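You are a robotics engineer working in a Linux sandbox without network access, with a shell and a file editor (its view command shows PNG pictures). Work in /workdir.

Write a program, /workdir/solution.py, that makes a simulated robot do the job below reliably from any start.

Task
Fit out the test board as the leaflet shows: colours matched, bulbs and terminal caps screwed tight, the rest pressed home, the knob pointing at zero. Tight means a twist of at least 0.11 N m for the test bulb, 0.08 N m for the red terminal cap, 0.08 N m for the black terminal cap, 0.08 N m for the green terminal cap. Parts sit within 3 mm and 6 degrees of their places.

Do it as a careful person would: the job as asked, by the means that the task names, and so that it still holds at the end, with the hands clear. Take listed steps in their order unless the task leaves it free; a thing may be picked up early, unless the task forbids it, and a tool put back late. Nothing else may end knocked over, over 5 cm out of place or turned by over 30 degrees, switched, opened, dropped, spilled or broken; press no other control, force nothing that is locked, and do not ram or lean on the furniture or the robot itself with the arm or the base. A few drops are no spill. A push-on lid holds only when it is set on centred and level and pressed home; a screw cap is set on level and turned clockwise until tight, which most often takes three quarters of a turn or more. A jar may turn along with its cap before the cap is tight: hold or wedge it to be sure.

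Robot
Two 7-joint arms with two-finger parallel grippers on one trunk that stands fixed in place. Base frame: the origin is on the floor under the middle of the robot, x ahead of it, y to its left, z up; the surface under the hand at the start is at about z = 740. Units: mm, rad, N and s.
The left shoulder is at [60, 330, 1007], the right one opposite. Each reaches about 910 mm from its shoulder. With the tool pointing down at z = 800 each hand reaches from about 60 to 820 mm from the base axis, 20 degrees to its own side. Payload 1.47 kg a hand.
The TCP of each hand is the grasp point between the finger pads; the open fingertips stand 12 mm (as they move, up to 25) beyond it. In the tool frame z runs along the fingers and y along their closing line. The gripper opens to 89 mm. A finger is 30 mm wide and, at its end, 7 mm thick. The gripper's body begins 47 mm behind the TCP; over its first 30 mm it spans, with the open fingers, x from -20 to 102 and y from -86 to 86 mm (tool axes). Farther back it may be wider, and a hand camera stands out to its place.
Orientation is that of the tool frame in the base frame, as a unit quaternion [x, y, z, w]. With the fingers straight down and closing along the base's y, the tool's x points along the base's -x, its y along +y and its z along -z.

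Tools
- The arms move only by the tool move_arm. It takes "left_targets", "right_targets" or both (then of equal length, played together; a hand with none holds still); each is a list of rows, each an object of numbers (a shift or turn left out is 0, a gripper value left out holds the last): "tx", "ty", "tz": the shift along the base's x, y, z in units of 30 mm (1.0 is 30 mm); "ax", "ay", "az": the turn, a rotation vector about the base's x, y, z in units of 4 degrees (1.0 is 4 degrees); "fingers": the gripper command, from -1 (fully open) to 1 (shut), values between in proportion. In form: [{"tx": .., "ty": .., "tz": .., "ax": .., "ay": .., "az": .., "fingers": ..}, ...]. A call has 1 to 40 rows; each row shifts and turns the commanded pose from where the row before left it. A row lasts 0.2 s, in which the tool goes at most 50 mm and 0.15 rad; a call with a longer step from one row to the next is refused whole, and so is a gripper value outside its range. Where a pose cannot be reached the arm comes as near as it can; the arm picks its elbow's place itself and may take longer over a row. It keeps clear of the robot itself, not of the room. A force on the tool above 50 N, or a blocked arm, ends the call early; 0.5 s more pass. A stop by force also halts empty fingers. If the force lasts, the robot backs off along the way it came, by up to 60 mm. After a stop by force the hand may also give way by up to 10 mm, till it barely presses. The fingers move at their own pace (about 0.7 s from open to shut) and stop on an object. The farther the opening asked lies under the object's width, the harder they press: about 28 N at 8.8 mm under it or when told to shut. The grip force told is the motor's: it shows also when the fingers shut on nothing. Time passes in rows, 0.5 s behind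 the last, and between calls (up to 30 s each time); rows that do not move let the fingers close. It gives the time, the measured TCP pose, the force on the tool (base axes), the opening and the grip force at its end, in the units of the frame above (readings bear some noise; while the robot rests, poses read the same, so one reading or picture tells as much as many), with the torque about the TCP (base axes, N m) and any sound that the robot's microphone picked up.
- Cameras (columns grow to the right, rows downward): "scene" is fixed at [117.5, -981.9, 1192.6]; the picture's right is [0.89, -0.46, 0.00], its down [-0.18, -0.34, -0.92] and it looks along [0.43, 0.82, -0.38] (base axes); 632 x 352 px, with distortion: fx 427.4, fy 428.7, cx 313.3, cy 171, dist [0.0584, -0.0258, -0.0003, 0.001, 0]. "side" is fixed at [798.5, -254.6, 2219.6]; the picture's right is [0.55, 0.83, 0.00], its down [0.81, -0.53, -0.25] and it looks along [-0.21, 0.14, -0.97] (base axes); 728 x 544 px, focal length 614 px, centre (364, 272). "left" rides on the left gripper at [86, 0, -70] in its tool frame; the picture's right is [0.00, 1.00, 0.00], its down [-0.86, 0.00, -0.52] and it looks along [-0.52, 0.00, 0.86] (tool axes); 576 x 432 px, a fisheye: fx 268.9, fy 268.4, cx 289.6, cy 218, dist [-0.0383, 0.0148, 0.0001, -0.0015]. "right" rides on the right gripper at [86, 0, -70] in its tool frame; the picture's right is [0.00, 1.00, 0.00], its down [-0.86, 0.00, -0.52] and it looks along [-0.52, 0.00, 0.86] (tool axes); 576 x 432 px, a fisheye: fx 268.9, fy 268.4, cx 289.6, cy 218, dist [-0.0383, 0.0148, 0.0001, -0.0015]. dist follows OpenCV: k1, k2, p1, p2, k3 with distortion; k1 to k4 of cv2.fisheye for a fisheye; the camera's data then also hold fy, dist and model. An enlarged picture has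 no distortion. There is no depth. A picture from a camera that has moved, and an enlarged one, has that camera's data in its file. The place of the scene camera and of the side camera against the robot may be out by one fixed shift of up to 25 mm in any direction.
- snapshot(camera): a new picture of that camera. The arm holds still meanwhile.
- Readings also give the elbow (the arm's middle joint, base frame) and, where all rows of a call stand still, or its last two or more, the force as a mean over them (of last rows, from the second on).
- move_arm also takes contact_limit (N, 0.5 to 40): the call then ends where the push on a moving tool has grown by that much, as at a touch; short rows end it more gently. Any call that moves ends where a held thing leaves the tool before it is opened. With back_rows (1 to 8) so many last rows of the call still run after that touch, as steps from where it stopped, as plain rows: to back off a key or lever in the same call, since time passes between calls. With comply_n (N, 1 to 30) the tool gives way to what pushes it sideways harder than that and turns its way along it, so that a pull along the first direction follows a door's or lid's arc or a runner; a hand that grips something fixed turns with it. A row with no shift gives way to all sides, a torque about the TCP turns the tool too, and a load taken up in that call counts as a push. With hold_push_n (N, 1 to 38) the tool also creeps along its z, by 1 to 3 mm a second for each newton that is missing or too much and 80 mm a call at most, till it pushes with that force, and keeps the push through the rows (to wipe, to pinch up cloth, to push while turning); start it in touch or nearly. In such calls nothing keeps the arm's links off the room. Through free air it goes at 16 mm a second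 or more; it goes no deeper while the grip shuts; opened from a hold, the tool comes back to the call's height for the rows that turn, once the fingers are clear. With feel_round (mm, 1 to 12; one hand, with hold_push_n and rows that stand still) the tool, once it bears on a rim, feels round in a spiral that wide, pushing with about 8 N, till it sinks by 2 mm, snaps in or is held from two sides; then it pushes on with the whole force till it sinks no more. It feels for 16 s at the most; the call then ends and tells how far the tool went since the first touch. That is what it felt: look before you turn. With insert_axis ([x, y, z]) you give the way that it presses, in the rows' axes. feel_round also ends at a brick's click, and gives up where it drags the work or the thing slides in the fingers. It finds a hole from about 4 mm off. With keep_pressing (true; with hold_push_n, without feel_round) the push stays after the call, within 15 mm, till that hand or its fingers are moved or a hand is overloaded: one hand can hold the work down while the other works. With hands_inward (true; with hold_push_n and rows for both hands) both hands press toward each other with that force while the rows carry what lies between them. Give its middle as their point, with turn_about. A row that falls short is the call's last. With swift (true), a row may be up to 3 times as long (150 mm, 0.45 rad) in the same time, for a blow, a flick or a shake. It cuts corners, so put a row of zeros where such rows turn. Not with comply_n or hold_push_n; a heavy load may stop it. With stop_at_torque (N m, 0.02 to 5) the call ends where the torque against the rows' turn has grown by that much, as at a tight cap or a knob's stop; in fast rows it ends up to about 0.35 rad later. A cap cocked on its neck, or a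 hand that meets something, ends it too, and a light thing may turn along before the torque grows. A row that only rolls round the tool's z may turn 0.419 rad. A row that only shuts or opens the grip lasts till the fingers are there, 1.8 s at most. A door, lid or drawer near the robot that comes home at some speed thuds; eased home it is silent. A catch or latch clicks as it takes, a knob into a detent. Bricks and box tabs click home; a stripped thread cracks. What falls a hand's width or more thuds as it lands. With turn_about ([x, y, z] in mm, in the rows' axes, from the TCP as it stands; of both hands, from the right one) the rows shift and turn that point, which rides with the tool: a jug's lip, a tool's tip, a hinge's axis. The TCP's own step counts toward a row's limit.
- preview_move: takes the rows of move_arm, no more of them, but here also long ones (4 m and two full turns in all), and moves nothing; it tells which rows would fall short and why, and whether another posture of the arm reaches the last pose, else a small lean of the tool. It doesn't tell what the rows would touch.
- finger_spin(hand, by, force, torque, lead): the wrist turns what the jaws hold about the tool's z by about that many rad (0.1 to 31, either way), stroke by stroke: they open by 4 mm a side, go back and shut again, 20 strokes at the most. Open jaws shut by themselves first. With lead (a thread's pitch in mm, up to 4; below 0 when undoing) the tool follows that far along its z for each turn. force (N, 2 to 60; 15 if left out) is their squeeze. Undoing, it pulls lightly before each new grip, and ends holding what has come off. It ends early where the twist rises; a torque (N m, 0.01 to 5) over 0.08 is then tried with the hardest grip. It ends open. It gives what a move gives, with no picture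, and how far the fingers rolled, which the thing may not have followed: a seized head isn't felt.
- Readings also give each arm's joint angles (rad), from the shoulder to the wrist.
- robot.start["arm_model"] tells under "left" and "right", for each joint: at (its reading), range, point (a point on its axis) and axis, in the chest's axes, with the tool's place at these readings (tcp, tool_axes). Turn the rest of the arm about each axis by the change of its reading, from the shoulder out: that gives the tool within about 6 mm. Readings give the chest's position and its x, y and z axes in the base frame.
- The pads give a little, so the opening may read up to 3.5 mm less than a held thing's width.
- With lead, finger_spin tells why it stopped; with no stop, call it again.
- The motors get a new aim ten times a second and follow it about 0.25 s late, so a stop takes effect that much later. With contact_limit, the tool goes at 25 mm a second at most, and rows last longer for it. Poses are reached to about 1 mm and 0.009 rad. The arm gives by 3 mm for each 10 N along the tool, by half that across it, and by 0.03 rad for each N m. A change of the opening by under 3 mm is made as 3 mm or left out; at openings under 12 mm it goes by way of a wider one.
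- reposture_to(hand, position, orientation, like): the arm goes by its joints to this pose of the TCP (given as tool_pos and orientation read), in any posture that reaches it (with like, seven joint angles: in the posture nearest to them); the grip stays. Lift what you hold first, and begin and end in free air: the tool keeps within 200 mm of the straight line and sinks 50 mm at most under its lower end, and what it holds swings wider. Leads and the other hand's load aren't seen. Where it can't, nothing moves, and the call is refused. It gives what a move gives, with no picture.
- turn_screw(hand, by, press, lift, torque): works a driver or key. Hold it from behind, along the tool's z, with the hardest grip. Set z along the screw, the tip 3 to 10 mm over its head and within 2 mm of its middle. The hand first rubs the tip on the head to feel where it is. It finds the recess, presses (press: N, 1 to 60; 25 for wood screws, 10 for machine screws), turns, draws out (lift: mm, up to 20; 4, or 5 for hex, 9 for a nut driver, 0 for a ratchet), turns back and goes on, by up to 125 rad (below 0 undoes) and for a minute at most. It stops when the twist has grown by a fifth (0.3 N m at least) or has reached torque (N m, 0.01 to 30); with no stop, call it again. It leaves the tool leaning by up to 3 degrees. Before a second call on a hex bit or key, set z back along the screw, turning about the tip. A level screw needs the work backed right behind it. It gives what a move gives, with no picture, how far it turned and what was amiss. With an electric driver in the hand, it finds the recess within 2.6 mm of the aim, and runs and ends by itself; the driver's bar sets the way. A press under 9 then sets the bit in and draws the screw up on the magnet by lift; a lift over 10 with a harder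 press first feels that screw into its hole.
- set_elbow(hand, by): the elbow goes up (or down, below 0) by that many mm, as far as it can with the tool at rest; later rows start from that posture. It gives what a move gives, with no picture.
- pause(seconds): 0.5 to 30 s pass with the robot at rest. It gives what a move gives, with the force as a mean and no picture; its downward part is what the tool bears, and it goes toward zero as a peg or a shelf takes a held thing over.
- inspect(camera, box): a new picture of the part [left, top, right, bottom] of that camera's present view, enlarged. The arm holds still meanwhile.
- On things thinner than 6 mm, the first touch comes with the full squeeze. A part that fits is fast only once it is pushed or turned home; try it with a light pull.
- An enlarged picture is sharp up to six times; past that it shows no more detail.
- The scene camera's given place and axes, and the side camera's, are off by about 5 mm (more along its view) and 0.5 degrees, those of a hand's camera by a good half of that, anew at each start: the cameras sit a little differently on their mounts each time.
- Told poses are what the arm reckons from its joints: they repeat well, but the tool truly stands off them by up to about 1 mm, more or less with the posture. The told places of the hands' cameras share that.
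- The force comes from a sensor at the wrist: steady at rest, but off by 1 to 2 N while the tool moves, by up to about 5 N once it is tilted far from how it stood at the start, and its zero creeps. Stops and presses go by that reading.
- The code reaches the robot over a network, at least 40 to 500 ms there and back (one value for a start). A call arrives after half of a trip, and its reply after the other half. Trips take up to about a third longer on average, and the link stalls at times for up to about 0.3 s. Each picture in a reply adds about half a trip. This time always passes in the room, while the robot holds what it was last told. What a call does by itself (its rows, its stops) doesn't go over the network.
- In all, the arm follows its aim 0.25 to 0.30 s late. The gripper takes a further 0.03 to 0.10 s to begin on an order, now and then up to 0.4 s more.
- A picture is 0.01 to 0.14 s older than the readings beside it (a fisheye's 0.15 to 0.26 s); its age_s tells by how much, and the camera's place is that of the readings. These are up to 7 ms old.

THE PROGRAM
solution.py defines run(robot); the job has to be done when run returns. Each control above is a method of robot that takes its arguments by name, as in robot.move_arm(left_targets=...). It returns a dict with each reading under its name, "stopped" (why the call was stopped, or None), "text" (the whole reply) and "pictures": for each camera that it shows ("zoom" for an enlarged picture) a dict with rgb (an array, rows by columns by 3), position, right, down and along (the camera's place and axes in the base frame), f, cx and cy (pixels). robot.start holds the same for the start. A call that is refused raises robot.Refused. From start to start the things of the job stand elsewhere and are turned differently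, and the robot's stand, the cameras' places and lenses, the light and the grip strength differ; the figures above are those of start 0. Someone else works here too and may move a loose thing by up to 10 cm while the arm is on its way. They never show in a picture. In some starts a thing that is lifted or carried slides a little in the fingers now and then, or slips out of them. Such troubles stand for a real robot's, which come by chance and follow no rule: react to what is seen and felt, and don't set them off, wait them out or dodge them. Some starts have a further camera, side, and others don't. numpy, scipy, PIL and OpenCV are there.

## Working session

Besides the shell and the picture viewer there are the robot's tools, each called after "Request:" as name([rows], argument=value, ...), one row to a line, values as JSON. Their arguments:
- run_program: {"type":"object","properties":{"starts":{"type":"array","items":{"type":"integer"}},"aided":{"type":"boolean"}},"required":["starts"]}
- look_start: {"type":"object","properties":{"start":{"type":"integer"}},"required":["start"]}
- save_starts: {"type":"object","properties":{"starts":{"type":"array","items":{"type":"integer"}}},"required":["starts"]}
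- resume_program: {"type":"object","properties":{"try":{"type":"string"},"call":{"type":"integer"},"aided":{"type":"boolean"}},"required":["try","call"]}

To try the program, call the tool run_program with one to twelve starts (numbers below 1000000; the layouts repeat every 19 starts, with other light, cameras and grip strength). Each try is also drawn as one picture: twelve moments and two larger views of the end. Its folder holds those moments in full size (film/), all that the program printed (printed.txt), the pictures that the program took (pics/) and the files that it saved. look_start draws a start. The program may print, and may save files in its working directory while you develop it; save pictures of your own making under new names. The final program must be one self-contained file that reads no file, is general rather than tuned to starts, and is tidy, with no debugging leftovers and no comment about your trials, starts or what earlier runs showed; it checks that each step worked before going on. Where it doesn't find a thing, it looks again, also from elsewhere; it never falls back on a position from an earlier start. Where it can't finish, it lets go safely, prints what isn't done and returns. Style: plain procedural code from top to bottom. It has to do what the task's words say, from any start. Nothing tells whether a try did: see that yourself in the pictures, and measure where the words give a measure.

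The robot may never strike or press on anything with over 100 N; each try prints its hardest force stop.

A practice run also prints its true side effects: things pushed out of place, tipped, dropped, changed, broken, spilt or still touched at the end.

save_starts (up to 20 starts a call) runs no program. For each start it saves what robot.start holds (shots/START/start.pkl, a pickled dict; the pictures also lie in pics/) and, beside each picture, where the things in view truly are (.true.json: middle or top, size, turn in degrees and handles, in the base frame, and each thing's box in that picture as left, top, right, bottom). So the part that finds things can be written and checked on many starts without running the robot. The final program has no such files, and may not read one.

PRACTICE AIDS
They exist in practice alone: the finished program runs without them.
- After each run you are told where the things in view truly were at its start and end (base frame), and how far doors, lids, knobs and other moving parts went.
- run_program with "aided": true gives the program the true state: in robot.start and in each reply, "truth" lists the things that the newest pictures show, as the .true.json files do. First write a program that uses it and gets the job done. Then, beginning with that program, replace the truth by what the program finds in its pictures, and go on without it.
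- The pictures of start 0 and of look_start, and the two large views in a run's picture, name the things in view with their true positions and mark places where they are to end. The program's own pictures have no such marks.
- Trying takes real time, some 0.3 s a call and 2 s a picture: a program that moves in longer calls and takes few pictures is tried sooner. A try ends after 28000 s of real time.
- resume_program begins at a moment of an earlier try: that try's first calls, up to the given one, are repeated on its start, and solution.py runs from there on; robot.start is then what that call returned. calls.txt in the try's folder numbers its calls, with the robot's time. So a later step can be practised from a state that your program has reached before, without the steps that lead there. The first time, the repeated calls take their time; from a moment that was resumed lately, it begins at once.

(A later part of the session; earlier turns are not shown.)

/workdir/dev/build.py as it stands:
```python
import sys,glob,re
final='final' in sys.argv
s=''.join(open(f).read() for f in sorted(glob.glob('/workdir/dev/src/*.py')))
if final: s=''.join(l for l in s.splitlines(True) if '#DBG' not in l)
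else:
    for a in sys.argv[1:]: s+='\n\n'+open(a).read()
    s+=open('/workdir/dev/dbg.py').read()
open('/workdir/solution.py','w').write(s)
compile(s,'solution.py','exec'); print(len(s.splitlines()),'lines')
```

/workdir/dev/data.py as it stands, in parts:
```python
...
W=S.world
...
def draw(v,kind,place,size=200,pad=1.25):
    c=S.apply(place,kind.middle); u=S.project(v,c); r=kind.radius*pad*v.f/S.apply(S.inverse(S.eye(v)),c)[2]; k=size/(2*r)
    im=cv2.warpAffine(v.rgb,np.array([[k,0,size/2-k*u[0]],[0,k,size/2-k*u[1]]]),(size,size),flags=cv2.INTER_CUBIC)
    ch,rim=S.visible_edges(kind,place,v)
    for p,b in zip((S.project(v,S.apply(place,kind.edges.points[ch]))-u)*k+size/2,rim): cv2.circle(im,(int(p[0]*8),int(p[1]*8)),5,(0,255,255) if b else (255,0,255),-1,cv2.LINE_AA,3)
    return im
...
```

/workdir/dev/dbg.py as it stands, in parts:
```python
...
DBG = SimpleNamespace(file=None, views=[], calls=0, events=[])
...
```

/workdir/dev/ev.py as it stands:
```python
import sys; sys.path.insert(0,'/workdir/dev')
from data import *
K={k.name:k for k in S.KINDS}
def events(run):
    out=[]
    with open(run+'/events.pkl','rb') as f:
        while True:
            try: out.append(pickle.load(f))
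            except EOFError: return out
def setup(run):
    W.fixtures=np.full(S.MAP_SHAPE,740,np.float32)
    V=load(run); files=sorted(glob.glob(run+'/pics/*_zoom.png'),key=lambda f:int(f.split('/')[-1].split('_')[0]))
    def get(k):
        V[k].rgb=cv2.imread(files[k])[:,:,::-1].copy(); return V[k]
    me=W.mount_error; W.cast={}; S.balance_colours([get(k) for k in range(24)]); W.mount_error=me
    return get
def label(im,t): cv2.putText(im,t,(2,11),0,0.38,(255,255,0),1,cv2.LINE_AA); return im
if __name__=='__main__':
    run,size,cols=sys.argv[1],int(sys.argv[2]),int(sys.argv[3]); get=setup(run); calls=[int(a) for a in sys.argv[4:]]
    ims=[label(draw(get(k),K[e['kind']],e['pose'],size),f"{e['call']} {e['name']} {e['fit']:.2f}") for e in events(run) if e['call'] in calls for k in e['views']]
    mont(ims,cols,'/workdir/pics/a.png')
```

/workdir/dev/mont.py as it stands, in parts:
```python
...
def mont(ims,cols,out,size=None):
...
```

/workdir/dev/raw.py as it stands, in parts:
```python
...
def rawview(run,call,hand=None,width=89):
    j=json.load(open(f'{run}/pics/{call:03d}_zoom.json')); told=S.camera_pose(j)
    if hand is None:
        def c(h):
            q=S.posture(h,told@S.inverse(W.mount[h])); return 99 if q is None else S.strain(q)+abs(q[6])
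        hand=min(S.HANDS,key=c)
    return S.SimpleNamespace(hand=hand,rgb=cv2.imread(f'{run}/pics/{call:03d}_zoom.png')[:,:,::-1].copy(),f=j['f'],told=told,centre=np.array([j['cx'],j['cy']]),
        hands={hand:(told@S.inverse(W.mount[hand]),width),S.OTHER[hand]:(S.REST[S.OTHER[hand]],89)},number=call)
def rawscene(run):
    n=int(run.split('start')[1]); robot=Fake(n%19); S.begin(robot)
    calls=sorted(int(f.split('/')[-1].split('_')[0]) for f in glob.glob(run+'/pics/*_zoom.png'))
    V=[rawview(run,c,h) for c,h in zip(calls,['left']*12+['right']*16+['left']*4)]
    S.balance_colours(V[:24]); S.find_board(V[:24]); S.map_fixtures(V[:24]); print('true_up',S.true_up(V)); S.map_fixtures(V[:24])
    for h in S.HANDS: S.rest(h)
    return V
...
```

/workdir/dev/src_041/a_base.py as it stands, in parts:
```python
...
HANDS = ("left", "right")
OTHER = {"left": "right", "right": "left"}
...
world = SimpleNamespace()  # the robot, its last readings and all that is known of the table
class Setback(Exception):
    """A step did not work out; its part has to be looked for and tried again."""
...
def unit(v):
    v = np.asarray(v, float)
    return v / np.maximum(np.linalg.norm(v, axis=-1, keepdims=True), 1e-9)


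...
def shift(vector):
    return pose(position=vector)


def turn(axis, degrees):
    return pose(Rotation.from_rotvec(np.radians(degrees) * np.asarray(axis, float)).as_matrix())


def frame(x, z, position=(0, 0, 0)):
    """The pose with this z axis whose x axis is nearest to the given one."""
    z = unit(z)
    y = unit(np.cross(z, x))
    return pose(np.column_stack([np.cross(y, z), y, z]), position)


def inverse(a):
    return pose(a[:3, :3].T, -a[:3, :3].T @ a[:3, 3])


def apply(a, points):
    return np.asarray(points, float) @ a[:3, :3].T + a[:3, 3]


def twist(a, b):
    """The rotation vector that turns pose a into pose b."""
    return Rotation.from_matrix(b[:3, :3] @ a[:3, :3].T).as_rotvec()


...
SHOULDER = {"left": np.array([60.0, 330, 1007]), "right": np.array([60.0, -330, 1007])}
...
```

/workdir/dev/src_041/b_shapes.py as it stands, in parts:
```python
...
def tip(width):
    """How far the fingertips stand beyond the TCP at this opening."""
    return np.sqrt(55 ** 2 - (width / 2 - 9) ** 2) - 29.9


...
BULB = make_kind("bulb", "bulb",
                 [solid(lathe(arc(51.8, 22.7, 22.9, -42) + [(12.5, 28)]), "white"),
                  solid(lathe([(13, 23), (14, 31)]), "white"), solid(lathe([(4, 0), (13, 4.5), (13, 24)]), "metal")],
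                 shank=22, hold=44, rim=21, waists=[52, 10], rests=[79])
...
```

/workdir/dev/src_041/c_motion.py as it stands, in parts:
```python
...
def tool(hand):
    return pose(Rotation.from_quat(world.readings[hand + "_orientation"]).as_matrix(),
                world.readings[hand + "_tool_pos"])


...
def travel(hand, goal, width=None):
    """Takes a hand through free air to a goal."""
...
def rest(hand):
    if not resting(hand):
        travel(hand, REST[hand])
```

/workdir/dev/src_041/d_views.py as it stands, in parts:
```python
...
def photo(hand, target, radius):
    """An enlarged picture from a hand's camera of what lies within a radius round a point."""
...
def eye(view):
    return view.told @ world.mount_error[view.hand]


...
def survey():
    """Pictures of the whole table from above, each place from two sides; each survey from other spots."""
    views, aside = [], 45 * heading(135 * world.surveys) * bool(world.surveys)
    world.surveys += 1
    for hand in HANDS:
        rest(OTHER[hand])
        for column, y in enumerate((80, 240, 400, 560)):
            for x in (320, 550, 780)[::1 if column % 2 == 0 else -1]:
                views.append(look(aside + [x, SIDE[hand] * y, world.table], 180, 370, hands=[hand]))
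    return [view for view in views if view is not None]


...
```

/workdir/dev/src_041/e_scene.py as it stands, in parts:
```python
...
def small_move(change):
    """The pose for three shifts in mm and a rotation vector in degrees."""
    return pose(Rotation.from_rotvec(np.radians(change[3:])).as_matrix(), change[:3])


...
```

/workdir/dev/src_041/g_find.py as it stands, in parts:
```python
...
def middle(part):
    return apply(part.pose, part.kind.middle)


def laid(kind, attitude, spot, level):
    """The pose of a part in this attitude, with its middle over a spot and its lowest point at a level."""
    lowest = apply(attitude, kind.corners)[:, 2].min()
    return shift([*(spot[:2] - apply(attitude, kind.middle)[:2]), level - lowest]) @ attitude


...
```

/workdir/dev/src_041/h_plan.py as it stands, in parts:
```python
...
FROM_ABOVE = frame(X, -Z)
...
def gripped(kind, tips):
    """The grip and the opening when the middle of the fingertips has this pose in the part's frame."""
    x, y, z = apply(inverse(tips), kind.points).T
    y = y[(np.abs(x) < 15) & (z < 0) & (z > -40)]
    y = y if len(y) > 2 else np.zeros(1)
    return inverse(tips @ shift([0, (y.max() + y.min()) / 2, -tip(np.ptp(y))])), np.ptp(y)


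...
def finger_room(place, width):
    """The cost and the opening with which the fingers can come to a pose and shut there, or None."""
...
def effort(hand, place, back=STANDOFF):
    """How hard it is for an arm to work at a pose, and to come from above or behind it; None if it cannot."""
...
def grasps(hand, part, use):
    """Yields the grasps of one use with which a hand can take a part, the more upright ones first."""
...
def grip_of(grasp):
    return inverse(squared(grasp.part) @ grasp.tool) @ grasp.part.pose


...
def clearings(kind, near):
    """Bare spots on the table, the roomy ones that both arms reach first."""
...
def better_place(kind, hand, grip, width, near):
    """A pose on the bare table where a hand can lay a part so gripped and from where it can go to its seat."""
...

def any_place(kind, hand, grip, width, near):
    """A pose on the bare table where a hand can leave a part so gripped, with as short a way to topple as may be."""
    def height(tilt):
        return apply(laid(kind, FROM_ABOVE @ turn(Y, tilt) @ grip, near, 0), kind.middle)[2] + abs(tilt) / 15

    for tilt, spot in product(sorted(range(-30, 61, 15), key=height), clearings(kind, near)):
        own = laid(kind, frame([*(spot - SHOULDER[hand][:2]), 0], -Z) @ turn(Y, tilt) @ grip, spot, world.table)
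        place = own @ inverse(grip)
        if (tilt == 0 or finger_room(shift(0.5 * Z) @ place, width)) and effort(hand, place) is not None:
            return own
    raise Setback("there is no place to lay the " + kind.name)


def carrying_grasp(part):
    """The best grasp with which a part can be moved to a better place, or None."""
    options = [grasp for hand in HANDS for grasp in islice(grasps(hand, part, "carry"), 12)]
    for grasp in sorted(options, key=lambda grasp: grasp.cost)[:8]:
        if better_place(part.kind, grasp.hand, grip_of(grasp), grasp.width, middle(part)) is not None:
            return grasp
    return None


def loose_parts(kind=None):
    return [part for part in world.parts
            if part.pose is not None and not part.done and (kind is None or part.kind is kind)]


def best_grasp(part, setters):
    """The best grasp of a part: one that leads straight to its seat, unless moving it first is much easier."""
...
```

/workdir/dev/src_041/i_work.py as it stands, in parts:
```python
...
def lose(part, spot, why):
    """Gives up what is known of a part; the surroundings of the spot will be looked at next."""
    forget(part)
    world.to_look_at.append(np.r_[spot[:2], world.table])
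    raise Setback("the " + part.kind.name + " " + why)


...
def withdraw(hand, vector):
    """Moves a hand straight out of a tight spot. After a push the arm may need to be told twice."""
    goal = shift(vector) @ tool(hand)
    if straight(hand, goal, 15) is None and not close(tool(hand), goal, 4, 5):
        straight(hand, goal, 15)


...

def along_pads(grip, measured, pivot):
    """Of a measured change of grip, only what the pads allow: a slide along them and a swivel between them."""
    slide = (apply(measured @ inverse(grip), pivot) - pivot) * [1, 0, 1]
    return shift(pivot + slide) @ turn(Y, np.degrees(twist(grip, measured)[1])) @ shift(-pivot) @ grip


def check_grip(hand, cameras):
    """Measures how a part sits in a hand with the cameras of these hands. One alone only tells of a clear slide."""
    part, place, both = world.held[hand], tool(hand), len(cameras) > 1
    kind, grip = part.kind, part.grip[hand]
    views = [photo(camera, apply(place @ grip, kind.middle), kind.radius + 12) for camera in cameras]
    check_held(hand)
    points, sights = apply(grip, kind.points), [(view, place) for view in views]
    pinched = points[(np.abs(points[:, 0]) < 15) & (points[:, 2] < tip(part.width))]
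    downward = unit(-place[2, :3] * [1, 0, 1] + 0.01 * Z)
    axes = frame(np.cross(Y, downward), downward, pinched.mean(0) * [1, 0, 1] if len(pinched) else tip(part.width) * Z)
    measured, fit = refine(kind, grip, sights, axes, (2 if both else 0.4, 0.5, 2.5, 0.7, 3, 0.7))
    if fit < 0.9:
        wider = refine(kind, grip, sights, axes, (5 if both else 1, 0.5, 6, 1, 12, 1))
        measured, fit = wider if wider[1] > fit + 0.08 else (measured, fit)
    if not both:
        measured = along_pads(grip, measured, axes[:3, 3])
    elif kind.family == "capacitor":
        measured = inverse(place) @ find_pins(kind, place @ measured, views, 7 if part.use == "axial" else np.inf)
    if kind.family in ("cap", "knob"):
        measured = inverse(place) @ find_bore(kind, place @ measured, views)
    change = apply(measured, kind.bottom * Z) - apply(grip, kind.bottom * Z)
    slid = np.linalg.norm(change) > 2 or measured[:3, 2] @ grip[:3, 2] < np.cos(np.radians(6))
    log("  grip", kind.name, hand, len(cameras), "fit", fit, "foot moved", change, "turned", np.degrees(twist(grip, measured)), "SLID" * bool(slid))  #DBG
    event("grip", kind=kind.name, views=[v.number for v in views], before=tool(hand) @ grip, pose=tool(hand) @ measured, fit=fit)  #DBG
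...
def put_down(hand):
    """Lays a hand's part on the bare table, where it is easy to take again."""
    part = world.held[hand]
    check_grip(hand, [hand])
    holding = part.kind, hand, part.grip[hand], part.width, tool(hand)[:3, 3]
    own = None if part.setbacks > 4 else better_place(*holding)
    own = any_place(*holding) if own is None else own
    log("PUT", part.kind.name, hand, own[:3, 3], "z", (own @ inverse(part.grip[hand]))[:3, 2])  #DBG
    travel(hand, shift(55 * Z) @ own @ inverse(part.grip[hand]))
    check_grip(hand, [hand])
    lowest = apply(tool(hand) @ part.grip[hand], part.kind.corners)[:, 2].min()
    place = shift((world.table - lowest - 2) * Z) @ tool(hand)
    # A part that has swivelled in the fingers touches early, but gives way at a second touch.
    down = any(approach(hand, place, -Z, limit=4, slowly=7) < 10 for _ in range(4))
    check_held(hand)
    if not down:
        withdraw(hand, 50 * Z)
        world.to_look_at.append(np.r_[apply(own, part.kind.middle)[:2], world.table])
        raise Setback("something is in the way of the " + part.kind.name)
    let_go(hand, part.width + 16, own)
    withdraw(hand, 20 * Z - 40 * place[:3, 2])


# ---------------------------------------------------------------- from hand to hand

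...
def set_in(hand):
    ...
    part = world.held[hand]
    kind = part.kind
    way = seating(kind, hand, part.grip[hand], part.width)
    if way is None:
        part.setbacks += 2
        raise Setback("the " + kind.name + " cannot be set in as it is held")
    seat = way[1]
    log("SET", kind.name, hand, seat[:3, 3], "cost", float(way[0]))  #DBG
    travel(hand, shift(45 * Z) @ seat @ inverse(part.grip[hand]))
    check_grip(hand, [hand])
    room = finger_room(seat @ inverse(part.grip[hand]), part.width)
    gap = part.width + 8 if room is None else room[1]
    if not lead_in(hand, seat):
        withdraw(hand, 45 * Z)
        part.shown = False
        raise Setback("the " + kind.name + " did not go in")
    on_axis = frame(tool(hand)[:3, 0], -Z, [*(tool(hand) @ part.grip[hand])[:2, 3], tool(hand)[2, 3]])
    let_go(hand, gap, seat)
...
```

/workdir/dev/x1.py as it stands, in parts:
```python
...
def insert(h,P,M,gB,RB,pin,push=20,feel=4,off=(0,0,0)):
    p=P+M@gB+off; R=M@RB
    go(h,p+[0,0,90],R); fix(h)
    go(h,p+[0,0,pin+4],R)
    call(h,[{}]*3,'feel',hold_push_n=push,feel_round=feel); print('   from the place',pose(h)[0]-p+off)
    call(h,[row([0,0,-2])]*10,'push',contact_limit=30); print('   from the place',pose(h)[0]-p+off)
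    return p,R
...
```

```bash
cd /workdir && cat > dev/sub.py <<'E'
def sub(f,a,b):
    f='/workdir/dev/src/'+f+'.py'
    s=open(f).read(); assert s.count(a)==1,(f,a,s.count(a)); open(f,'w').write(s.replace(a,b))
E
python3 - <<'E'
import sys; sys.path.insert(0,'dev')
from sub import sub
sub('i_work','''def along_pads(grip, measured, pivot):
    """Of a measured change of grip, only what the pads allow: a slide along them and a swivel between them."""
    slide = (apply(measured @ inverse(grip), pivot) - pivot) * [1, 0, 1]
    return shift(pivot + slide) @ turn(Y, np.degrees(twist(grip, measured)[1])) @ shift(-pivot) @ grip
''','''def along_pads(grip, measured, pivot, ball):
    """Of a measured change of grip, only what the pads allow: a slide, a swivel, and for a ball a tilt toward them."""
    slide = (apply(measured @ inverse(grip), pivot) - pivot) * [1, 0, 1]
    return small_move(np.r_[pivot + slide, np.degrees(twist(grip, measured)) * [ball, 1, 0]]) @ shift(-pivot) @ grip
''')
sub('i_work','''    kind, grip = part.kind, part.grip[hand]
    views = [photo(camera''','''    kind, grip, ball = part.kind, part.grip[hand], part.kind is BULB and 40 < part.width < 50
    views = [photo(camera''')
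sub('i_work','''(5 if both else 1, 0.5, 6, 1, 12, 1))''','''(5 if both else 1, 0.5, 6, 1 + 7 * ball, 12, 1 + 7 * ball))''')
sub('i_work','''along_pads(grip, measured, axes[:3, 3])''','''along_pads(grip, measured, axes[:3, 3], ball)''')
sub('i_work','''    travel(hand, shift(45 * Z) @ seat @ inverse(part.grip[hand]))
''','''    rest(OTHER[hand])
    travel(hand, shift(45 * Z) @ seat @ inverse(part.grip[hand]))
''')
s=open('dev/src/h_plan.py').read(); a=s.index('def any_place'); b=s.index('def loose_parts')
s=s[:a]+'''def any_place(kind, hand, grip, width, near):
    """A pose on the bare table where a hand can leave a part so gripped, leaning toward one of its rests."""
    def fall(lean):
        (x, y, z), rests = (FROM_ABOVE @ lean @ grip)[2, :3], np.radians(kind.rests)
        nearness = np.hypot(x, y * kind.round) * np.sin(rests) + z * np.cos(rests)
        return np.arccos(min(nearness.max(), 1)) + 0.3 * np.linalg.norm(twist(np.eye(4), lean))

    leans = [turn(axis, tilt) for axis in (Y, X) for tilt in range(-60, 61, 15)]
    for lean, spot in product(sorted(leans, key=fall), clearings(kind, near)):
        own = laid(kind, frame([*(spot - SHOULDER[hand][:2]), 0], -Z) @ lean @ grip, spot, world.table)
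        place = own @ inverse(grip)
        if (lean[2, 2] > 0.99 or finger_room(shift(0.5 * Z) @ place, width)) and effort(hand, place) is not None:
            return own
    raise Setback("there is no place to lay the " + kind.name)


def carrying_grasp(part):
    """The best grasp with which a part can be moved to a better place, or else to any place; or None."""
    options = [grasp for hand in HANDS for grasp in islice(grasps(hand, part, "carry"), 12)]
    options = sorted(options, key=lambda grasp: grasp.cost)[:8]
    for grasp in options:
        if better_place(part.kind, grasp.hand, grip_of(grasp), grasp.width, middle(part)) is not None:
            return grasp
        grasp.cost += 100
    return options[0] if options else None


'''+s[b:]; open('dev/src/h_plan.py','w').write(s)
sub('i_work','''    own = None if part.setbacks > 4 else better_place(*holding)
    own = any_place(*holding) if own is None else own
''','''    steady = None if part.setbacks > 4 else better_place(*holding)
    own = any_place(*holding) if steady is None else steady
''')
sub('i_work','''    withdraw(hand, 20 * Z - 40 * place[:3, 2])
''','''    withdraw(hand, 20 * Z - 40 * place[:3, 2])
    if steady is None:
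        lose(part, middle(part), "had to be left to find its own rest")
''')
E
python3 dev/build.py && cat > /tmp/t310.py <<'E'
import sys; sys.path.insert(0,'/workdir/dev')
from raw import *
run='runs/041_start310'; V=rawscene(run); S.DBG.file=sys.stdout
grip,w=S.gripped(S.BULB,S.shift(44*S.Z)@S.FROM_ABOVE)
part=S.SimpleNamespace(kind=S.BULB,grip={'right':grip},width=w,use='axial',pose=None); W.held['right']=part; S.check_held=lambda h:None
ims=[]
for nums in ((245,246),(250,),(258,),(264,265),(274,)):
    L=[rawview(run,c,h,wd) for c,h,wd in zip(nums,('right','left'),(45,46))]
    if len(L)>1: L[0].hands['left']=L[1].hands['left']; L[1].hands['right']=L[0].hands['right']
    S.tool=lambda h:L[0].hands[h][0]; S.photo=lambda h,*a:[v for v in L if v.hand==h][0]
    if nums==(264,265): part.grip['right']=g0
    try: S.check_grip('right',[v.hand for v in L])
    except S.Setback as e: print(e)
    if nums==(245,246): g0=part.grip['right']
    ims+=[draw(v,S.BULB,S.tool('right')@part.grip['right'],400) for v in L]
mont(ims,4,'/workdir/pics/a.png')
E
OMP_NUM_THREADS=1 python3 /tmp/t310.py | cut -c1-220
```

```text
2401 lines
true_up True
[2 7]   grip bulb right 2 fit 0.60 foot moved [-1.13 -0.36  0.67] turned [ 0.18 -0.06  0.3 ] 
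[2 7]   grip bulb right 1 fit 0.83 foot moved [-0.62 -9.7  -2.7 ] turned [9.01 0.   0.  ] SLID
[2 7]   grip bulb right 1 fit 0.77 foot moved [-1.87 -0.55 -0.5 ] turned [ 0.52 -1.87 -0.  ] SLID
[2 7]   grip bulb right 2 fit 0.50 foot moved [-2.38 -9.04 -1.96] turned [ 7.98 -6.18  7.59] SLID
[2 7]   grip bulb right 1 fit 1.04 foot moved [-0.52 -2.52  2.83] turned [2.39 5.28 0.  ] SLID
```

View /workdir/pics/a.png

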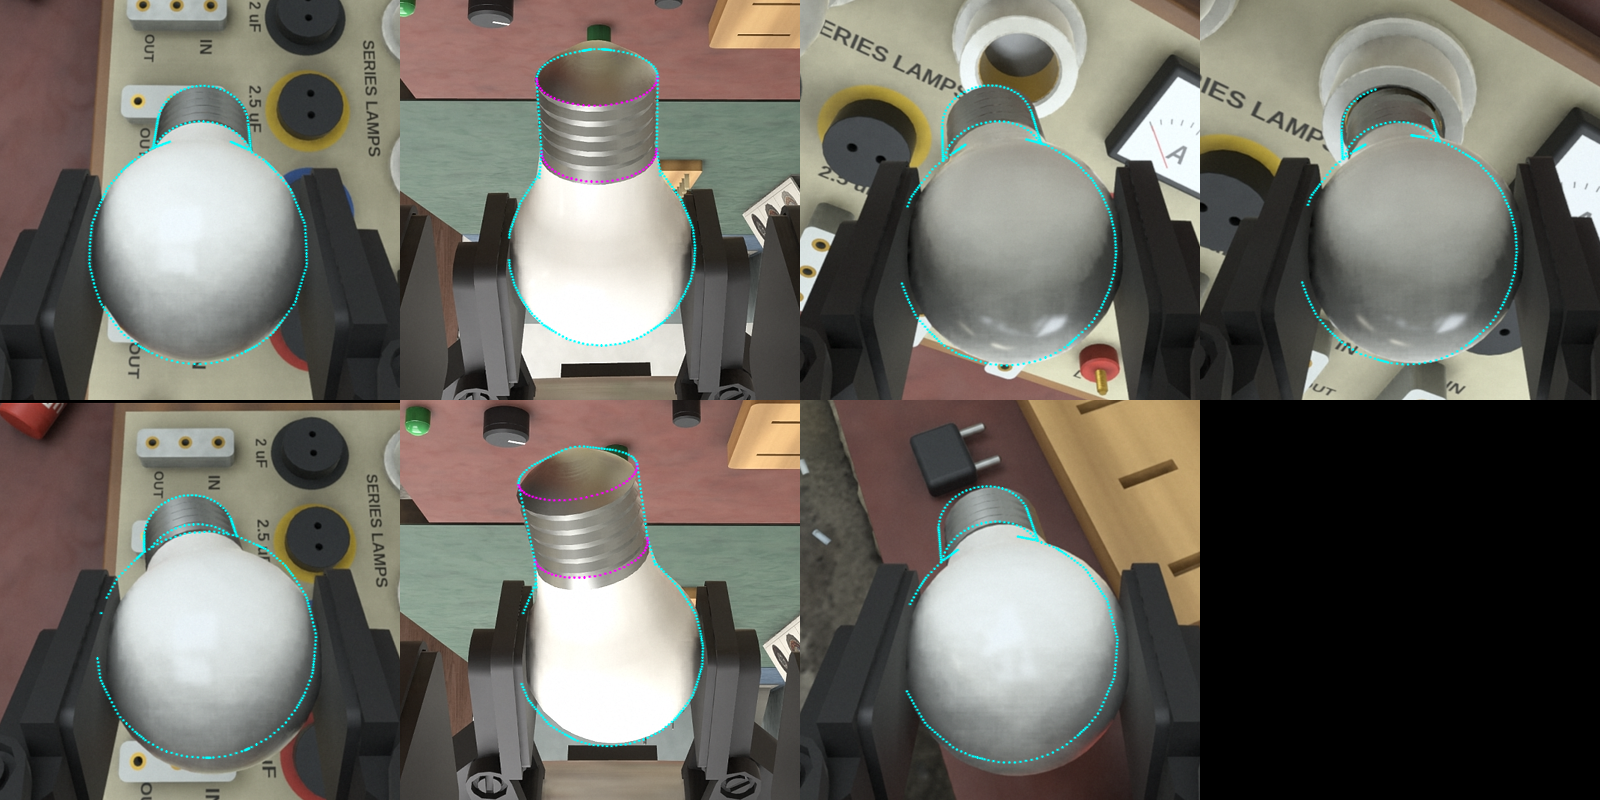

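```bash
cd /workdir && python3 - <<'E'
import sys; sys.path.insert(0,'dev')
from sub import sub
sub('i_work','''    downward = unit(-place[2, :3] * [1, 0, 1] + 0.01 * Z)
    axes = frame(np.cross(Y, downward), downward, pinched.mean(0) * [1, 0, 1] if len(pinched) else tip(part.width) * Z)
''','''    pivot = apply(grip, BULB.waists[0] * Z) if ball else pinched.mean(0) if len(pinched) else tip(part.width) * Z
    downward = unit(-place[2, :3] * [1, 0, 1] + 0.01 * Z)
    axes = frame(np.cross(Y, downward), downward, pivot * [1, 0, 1])
''')
E
python3 dev/build.py && OMP_NUM_THREADS=1 python3 /tmp/t310.py | cut -c1-220; cat > /tmp/tb.py <<'E'
import sys; sys.path.insert(0,'/workdir/dev')
from ev import *
import io
S.event=lambda *a,**k:None; S.DBG.file=io.StringIO(); S.check_held=lambda h:None; n=0
for run in sorted(glob.glob('runs/031_*')+glob.glob('runs/034_*')+glob.glob('runs/040_*')+glob.glob('runs/025_*')):
    try: get=setup(run)
    except Exception as e: continue
    for e in events(run):
        if e['name']=='grip' and e['kind']=='bulb':
            L=[get(k) for k in e['views']]; h=L[0].hand; place,w=L[0].hands[h]
            if not 40<w<50: continue
            part=S.SimpleNamespace(kind=S.BULB,grip={h:S.inverse(place)@e['before']},width=w,use='axial',pose=None); W.held={h:part}
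            S.tool=lambda hh:place; S.photo=lambda hh,*a:[v for v in L if v.hand==hh][0]
            try: S.check_grip(h,[v.hand for v in L])
            except S.Setback as x: print(run,e['call'],x)
            d=(part.grip[h]-S.inverse(place)@e['before'])[:3,3]; old=(S.inverse(place)@e['pose']-S.inverse(place)@e['before'])[:3,3]; n+=1
            if abs(d[1])>1 or np.linalg.norm(d-old)>2.2: print(run,e['call'],len(L),'new',d,'old',old)
print(n)
E
OMP_NUM_THREADS=1 python3 /tmp/tb.py
```

```text
2402 lines
true_up True
[2 7]   grip bulb right 2 fit 0.59 foot moved [-1.24 -0.2   0.64] turned [ 0.13 -0.28  0.03] 
[2 7]   grip bulb right 1 fit 0.88 foot moved [-0.72 -8.43 -2.56] turned [9.33 0.23 0.  ] SLID
[2 7]   grip bulb right 1 fit 0.79 foot moved [-1.67 -0.51 -0.54] turned [ 0.57 -1.83 -0.  ] 
[2 7]   grip bulb right 2 fit 0.61 foot moved [-0.61 -9.46 -3.84] turned [10.27 -1.47  2.66] SLID
[2 7]   grip bulb right 1 fit 1.13 foot moved [-0.02  0.01  0.41] turned [-0.01  0.64  0.  ] 
runs/025_start57 181 1 new [-0.28  4.36 -1.26] old [-0.65  0.   -1.24]
runs/025_start57 189 1 new [ 0.61  4.73 -0.7 ] old [ 0.35  0.   -0.93]
runs/025_start57 207 1 new [-0.89 -0.12  5.82] old [0.31 0.   0.09]
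runs/031_start61 235 1 new [-6.42  4.42 10.99] old [-2.48 -0.    4.89]
runs/031_start65 196 2 new [ 0.73  1.05 -0.51] old [ 0.65  1.01 -0.41]
runs/034_start73 168 2 new [-0.75  0.05 -0.14] old [ 0.61  1.47 -1.16]
runs/034_start74 228 1 new [-8.69 -1.13 20.26] old [0.06 0.   0.71]
runs/040_start204 332 1 new [-0.67  3.38 -0.91] old [-0.84  0.   -1.05]
runs/040_start223 346 1 new [-0.5   4.39 -0.87] old [-0.51  0.   -0.34]
192
```

View /workdir/pics/a.png

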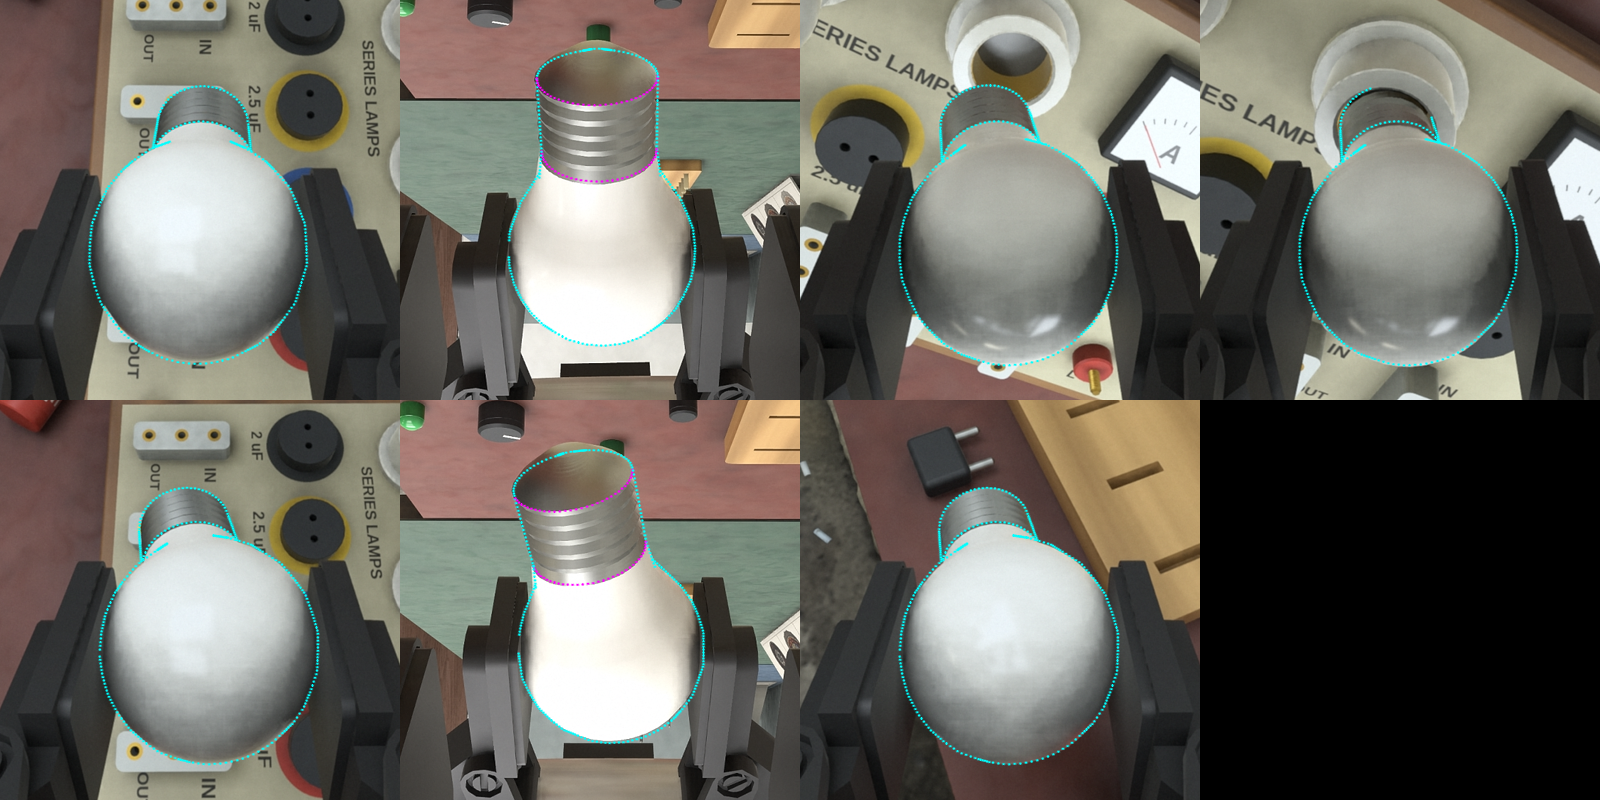

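```bash
cd /workdir && cat > /tmp/tb2.py <<'E'
import sys; sys.path.insert(0,'/workdir/dev')
from ev import *
import io
S.event=lambda *a,**k:None; S.DBG.file=sys.stdout; S.check_held=lambda h:None; ims=[]
for run,calls in (('025_start57',(181,189,207)),('031_start61',(235,)),('034_start74',(228,)),('040_start204',(332,)),('040_start223',(346,))):
    run='runs/'+run; get=setup(run)
    for e in events(run):
        if e['name']=='grip' and e['call'] in calls:
            L=[get(k) for k in e['views']]; h=L[0].hand; place,w=L[0].hands[h]
            part=S.SimpleNamespace(kind=S.BULB,grip={h:S.inverse(place)@e['before']},width=w,use='axial',pose=None); W.held={h:part}
            S.tool=lambda hh:place; S.photo=lambda hh,*a:[v for v in L if v.hand==hh][0]
            S.check_grip(h,[v.hand for v in L]); print('   old fit',e['fit'],e['before'][:3,3])
            ims+=[label(draw(L[0],S.BULB,p,330),f"{run[5:]} {e['call']} {t}") for p,t in ((e['pose'],'old'),(place@part.grip[h],'new'))]
mont(ims,6,'/workdir/pics/a.png')
E
OMP_NUM_THREADS=1 python3 /tmp/tb2.py
```

```text
[0 0]   grip bulb right 1 fit 0.80 foot moved [-0.28  4.36 -1.26] turned [-4.81  0.12  0.  ] SLID
   old fit 0.5300989119635676 [598.58  87.21 823.2 ]
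[0 0]   grip bulb right 1 fit 0.70 foot moved [ 0.61  4.73 -0.7 ] turned [-5.21  1.48  0.  ] SLID
   old fit 0.4368782132362548 [597.04  87.54 792.7 ]
[0 0]   grip bulb left 1 fit 0.79 foot moved [-0.89 -0.12  5.82] turned [ 0.5  -5.87  0.  ] SLID
   old fit 0.7413740902591548 [751.5   66.3  812.39]
[0 0]   grip bulb left 1 fit 0.77 foot moved [-6.42  4.42 10.99] turned [ -9.76 -12.31   0.  ] SLID
   old fit 0.667470697792716 [ 437.5  -217.48  807.64]
[0 0]   grip bulb left 1 fit 0.70 foot moved [-8.69 -1.13 20.26] turned [  3.18 -22.36   0.  ] SLID
   old fit 0.5449046495398789 [ 395.43 -209.98  807.24]
[0 0]   grip bulb right 1 fit 0.83 foot moved [-0.67  3.38 -0.91] turned [-3.73  0.31 -0.  ] SLID
   old fit 0.7687209334007719 [598.88  86.41 822.69]
[0 0]   grip bulb right 1 fit 0.77 foot moved [-0.5   4.39 -0.87] turned [-4.84 -0.45  0.  ] SLID
   old fit 0.6587823205028436 [597.22  87.05 793.1 ]
```

View /workdir/pics/a.png

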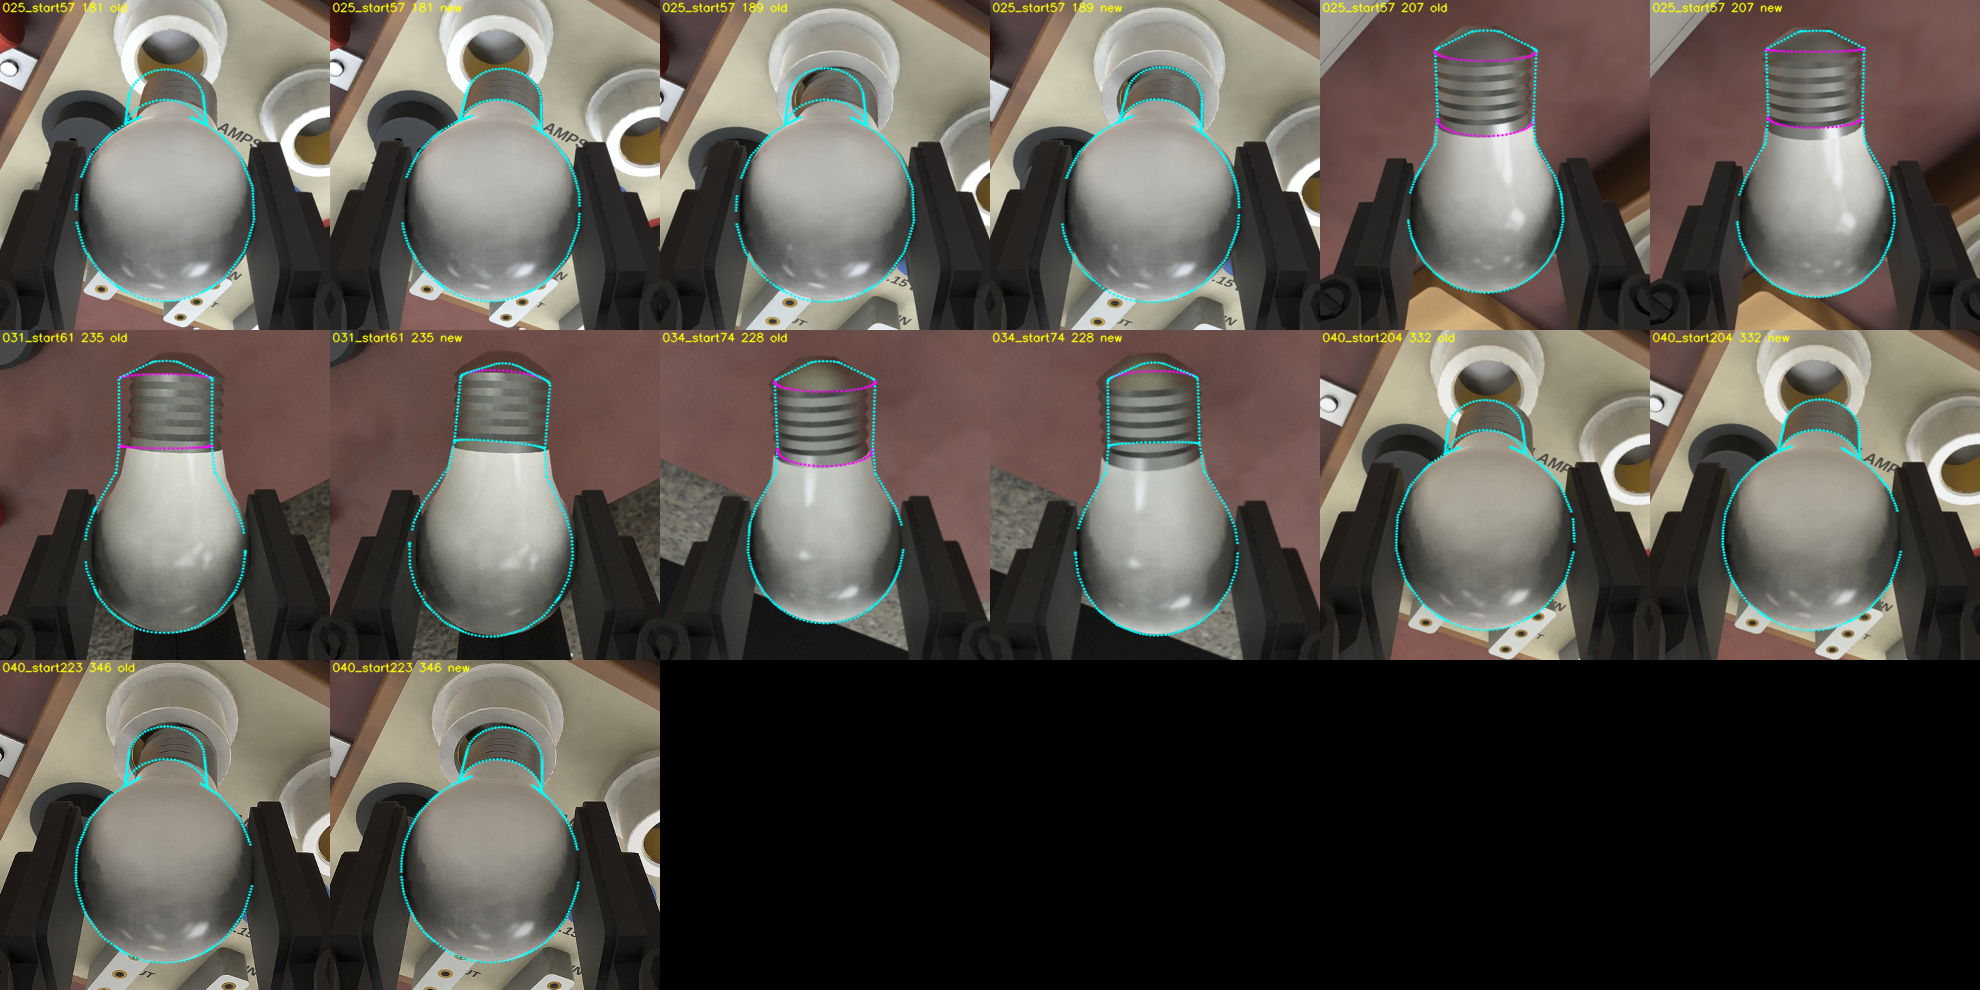

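```bash
cd /workdir && ls dev dev/src && wc -l dev/src/*.py && cat dev/sub.py && grep -n "ball" dev/src/i_work.py
```

```text
dev:
at.py
ba.py
boretest.py
build.py
cal0.pkl
cam0.py
capfit.py
data.py
dbg.py
dbg_leg.py
drops.py
dry.py
dryall.sh
e1.py
e2.py
e3.py
e4.py
e5.py
e6.py
e7.py
e8.py
e9.py
ends.py
ev.py
evalall.sh
evaldet.py
evaldrop.py
evalplan.py
fake.py
final_041.py
kin.py
lenstest.py
lg.sh
lint.py
mont.py
pc.py
pinset.py
pintest.py
pm.py
raw.py
scene0.pkl
scene1.pkl
scene10.pkl
scene11.pkl
scene12.pkl
scene13.pkl
scene14.pkl
scene15.pkl
scene16.pkl
scene17.pkl
scene18.pkl
scene2.pkl
scene3.pkl
scene4.pkl
scene5.pkl
scene6.pkl
scene7.pkl
scene8.pkl
scene9.pkl
shapefit.py
show.py
side.py
sk.py
smallset.py
smalltest.py
src
src_016
src_022
src_025
src_031
src_034
src_039
src_040
src_041
st.py
stack.py
sub.py
t1.py
t2.py
t3.py
topview.py
x0.py
x1.py

dev/src:
a_base.py
b_shapes.py
c_motion.py
d_views.py
e_scene.py
f_fit.py
g_find.py
h_plan.py
i_work.py
   170 dev/src/a_base.py
   175 dev/src/b_shapes.py
   291 dev/src/c_motion.py
    86 dev/src/d_views.py
   233 dev/src/e_scene.py
   181 dev/src/f_fit.py
   286 dev/src/g_find.py
   317 dev/src/h_plan.py
   609 dev/src/i_work.py
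  2348 total
def sub(f,a,b):
    f='/workdir/dev/src/'+f+'.py'
    s=open(f).read(); assert s.count(a)==1,(f,a,s.count(a)); open(f,'w').write(s.replace(a,b))
79:def along_pads(grip, measured, pivot, ball):
80:    """Of a measured change of grip, only what the pads allow: a slide, a swivel, and for a ball a tilt toward them."""
82:    return small_move(np.r_[pivot + slide, np.degrees(twist(grip, measured)) * [ball, 1, 0]]) @ shift(-pivot) @ grip
88:    kind, grip, ball = part.kind, part.grip[hand], part.kind is BULB and 40 < part.width < 50
93:    pivot = apply(grip, BULB.waists[0] * Z) if ball else pinched.mean(0) if len(pinched) else tip(part.width) * Z
98:        wider = refine(kind, grip, sights, axes, (5 if both else 1, 0.5, 6, 1 + 7 * ball, 12, 1 + 7 * ball))
101:        measured = along_pads(grip, measured, axes[:3, 3], ball)
```

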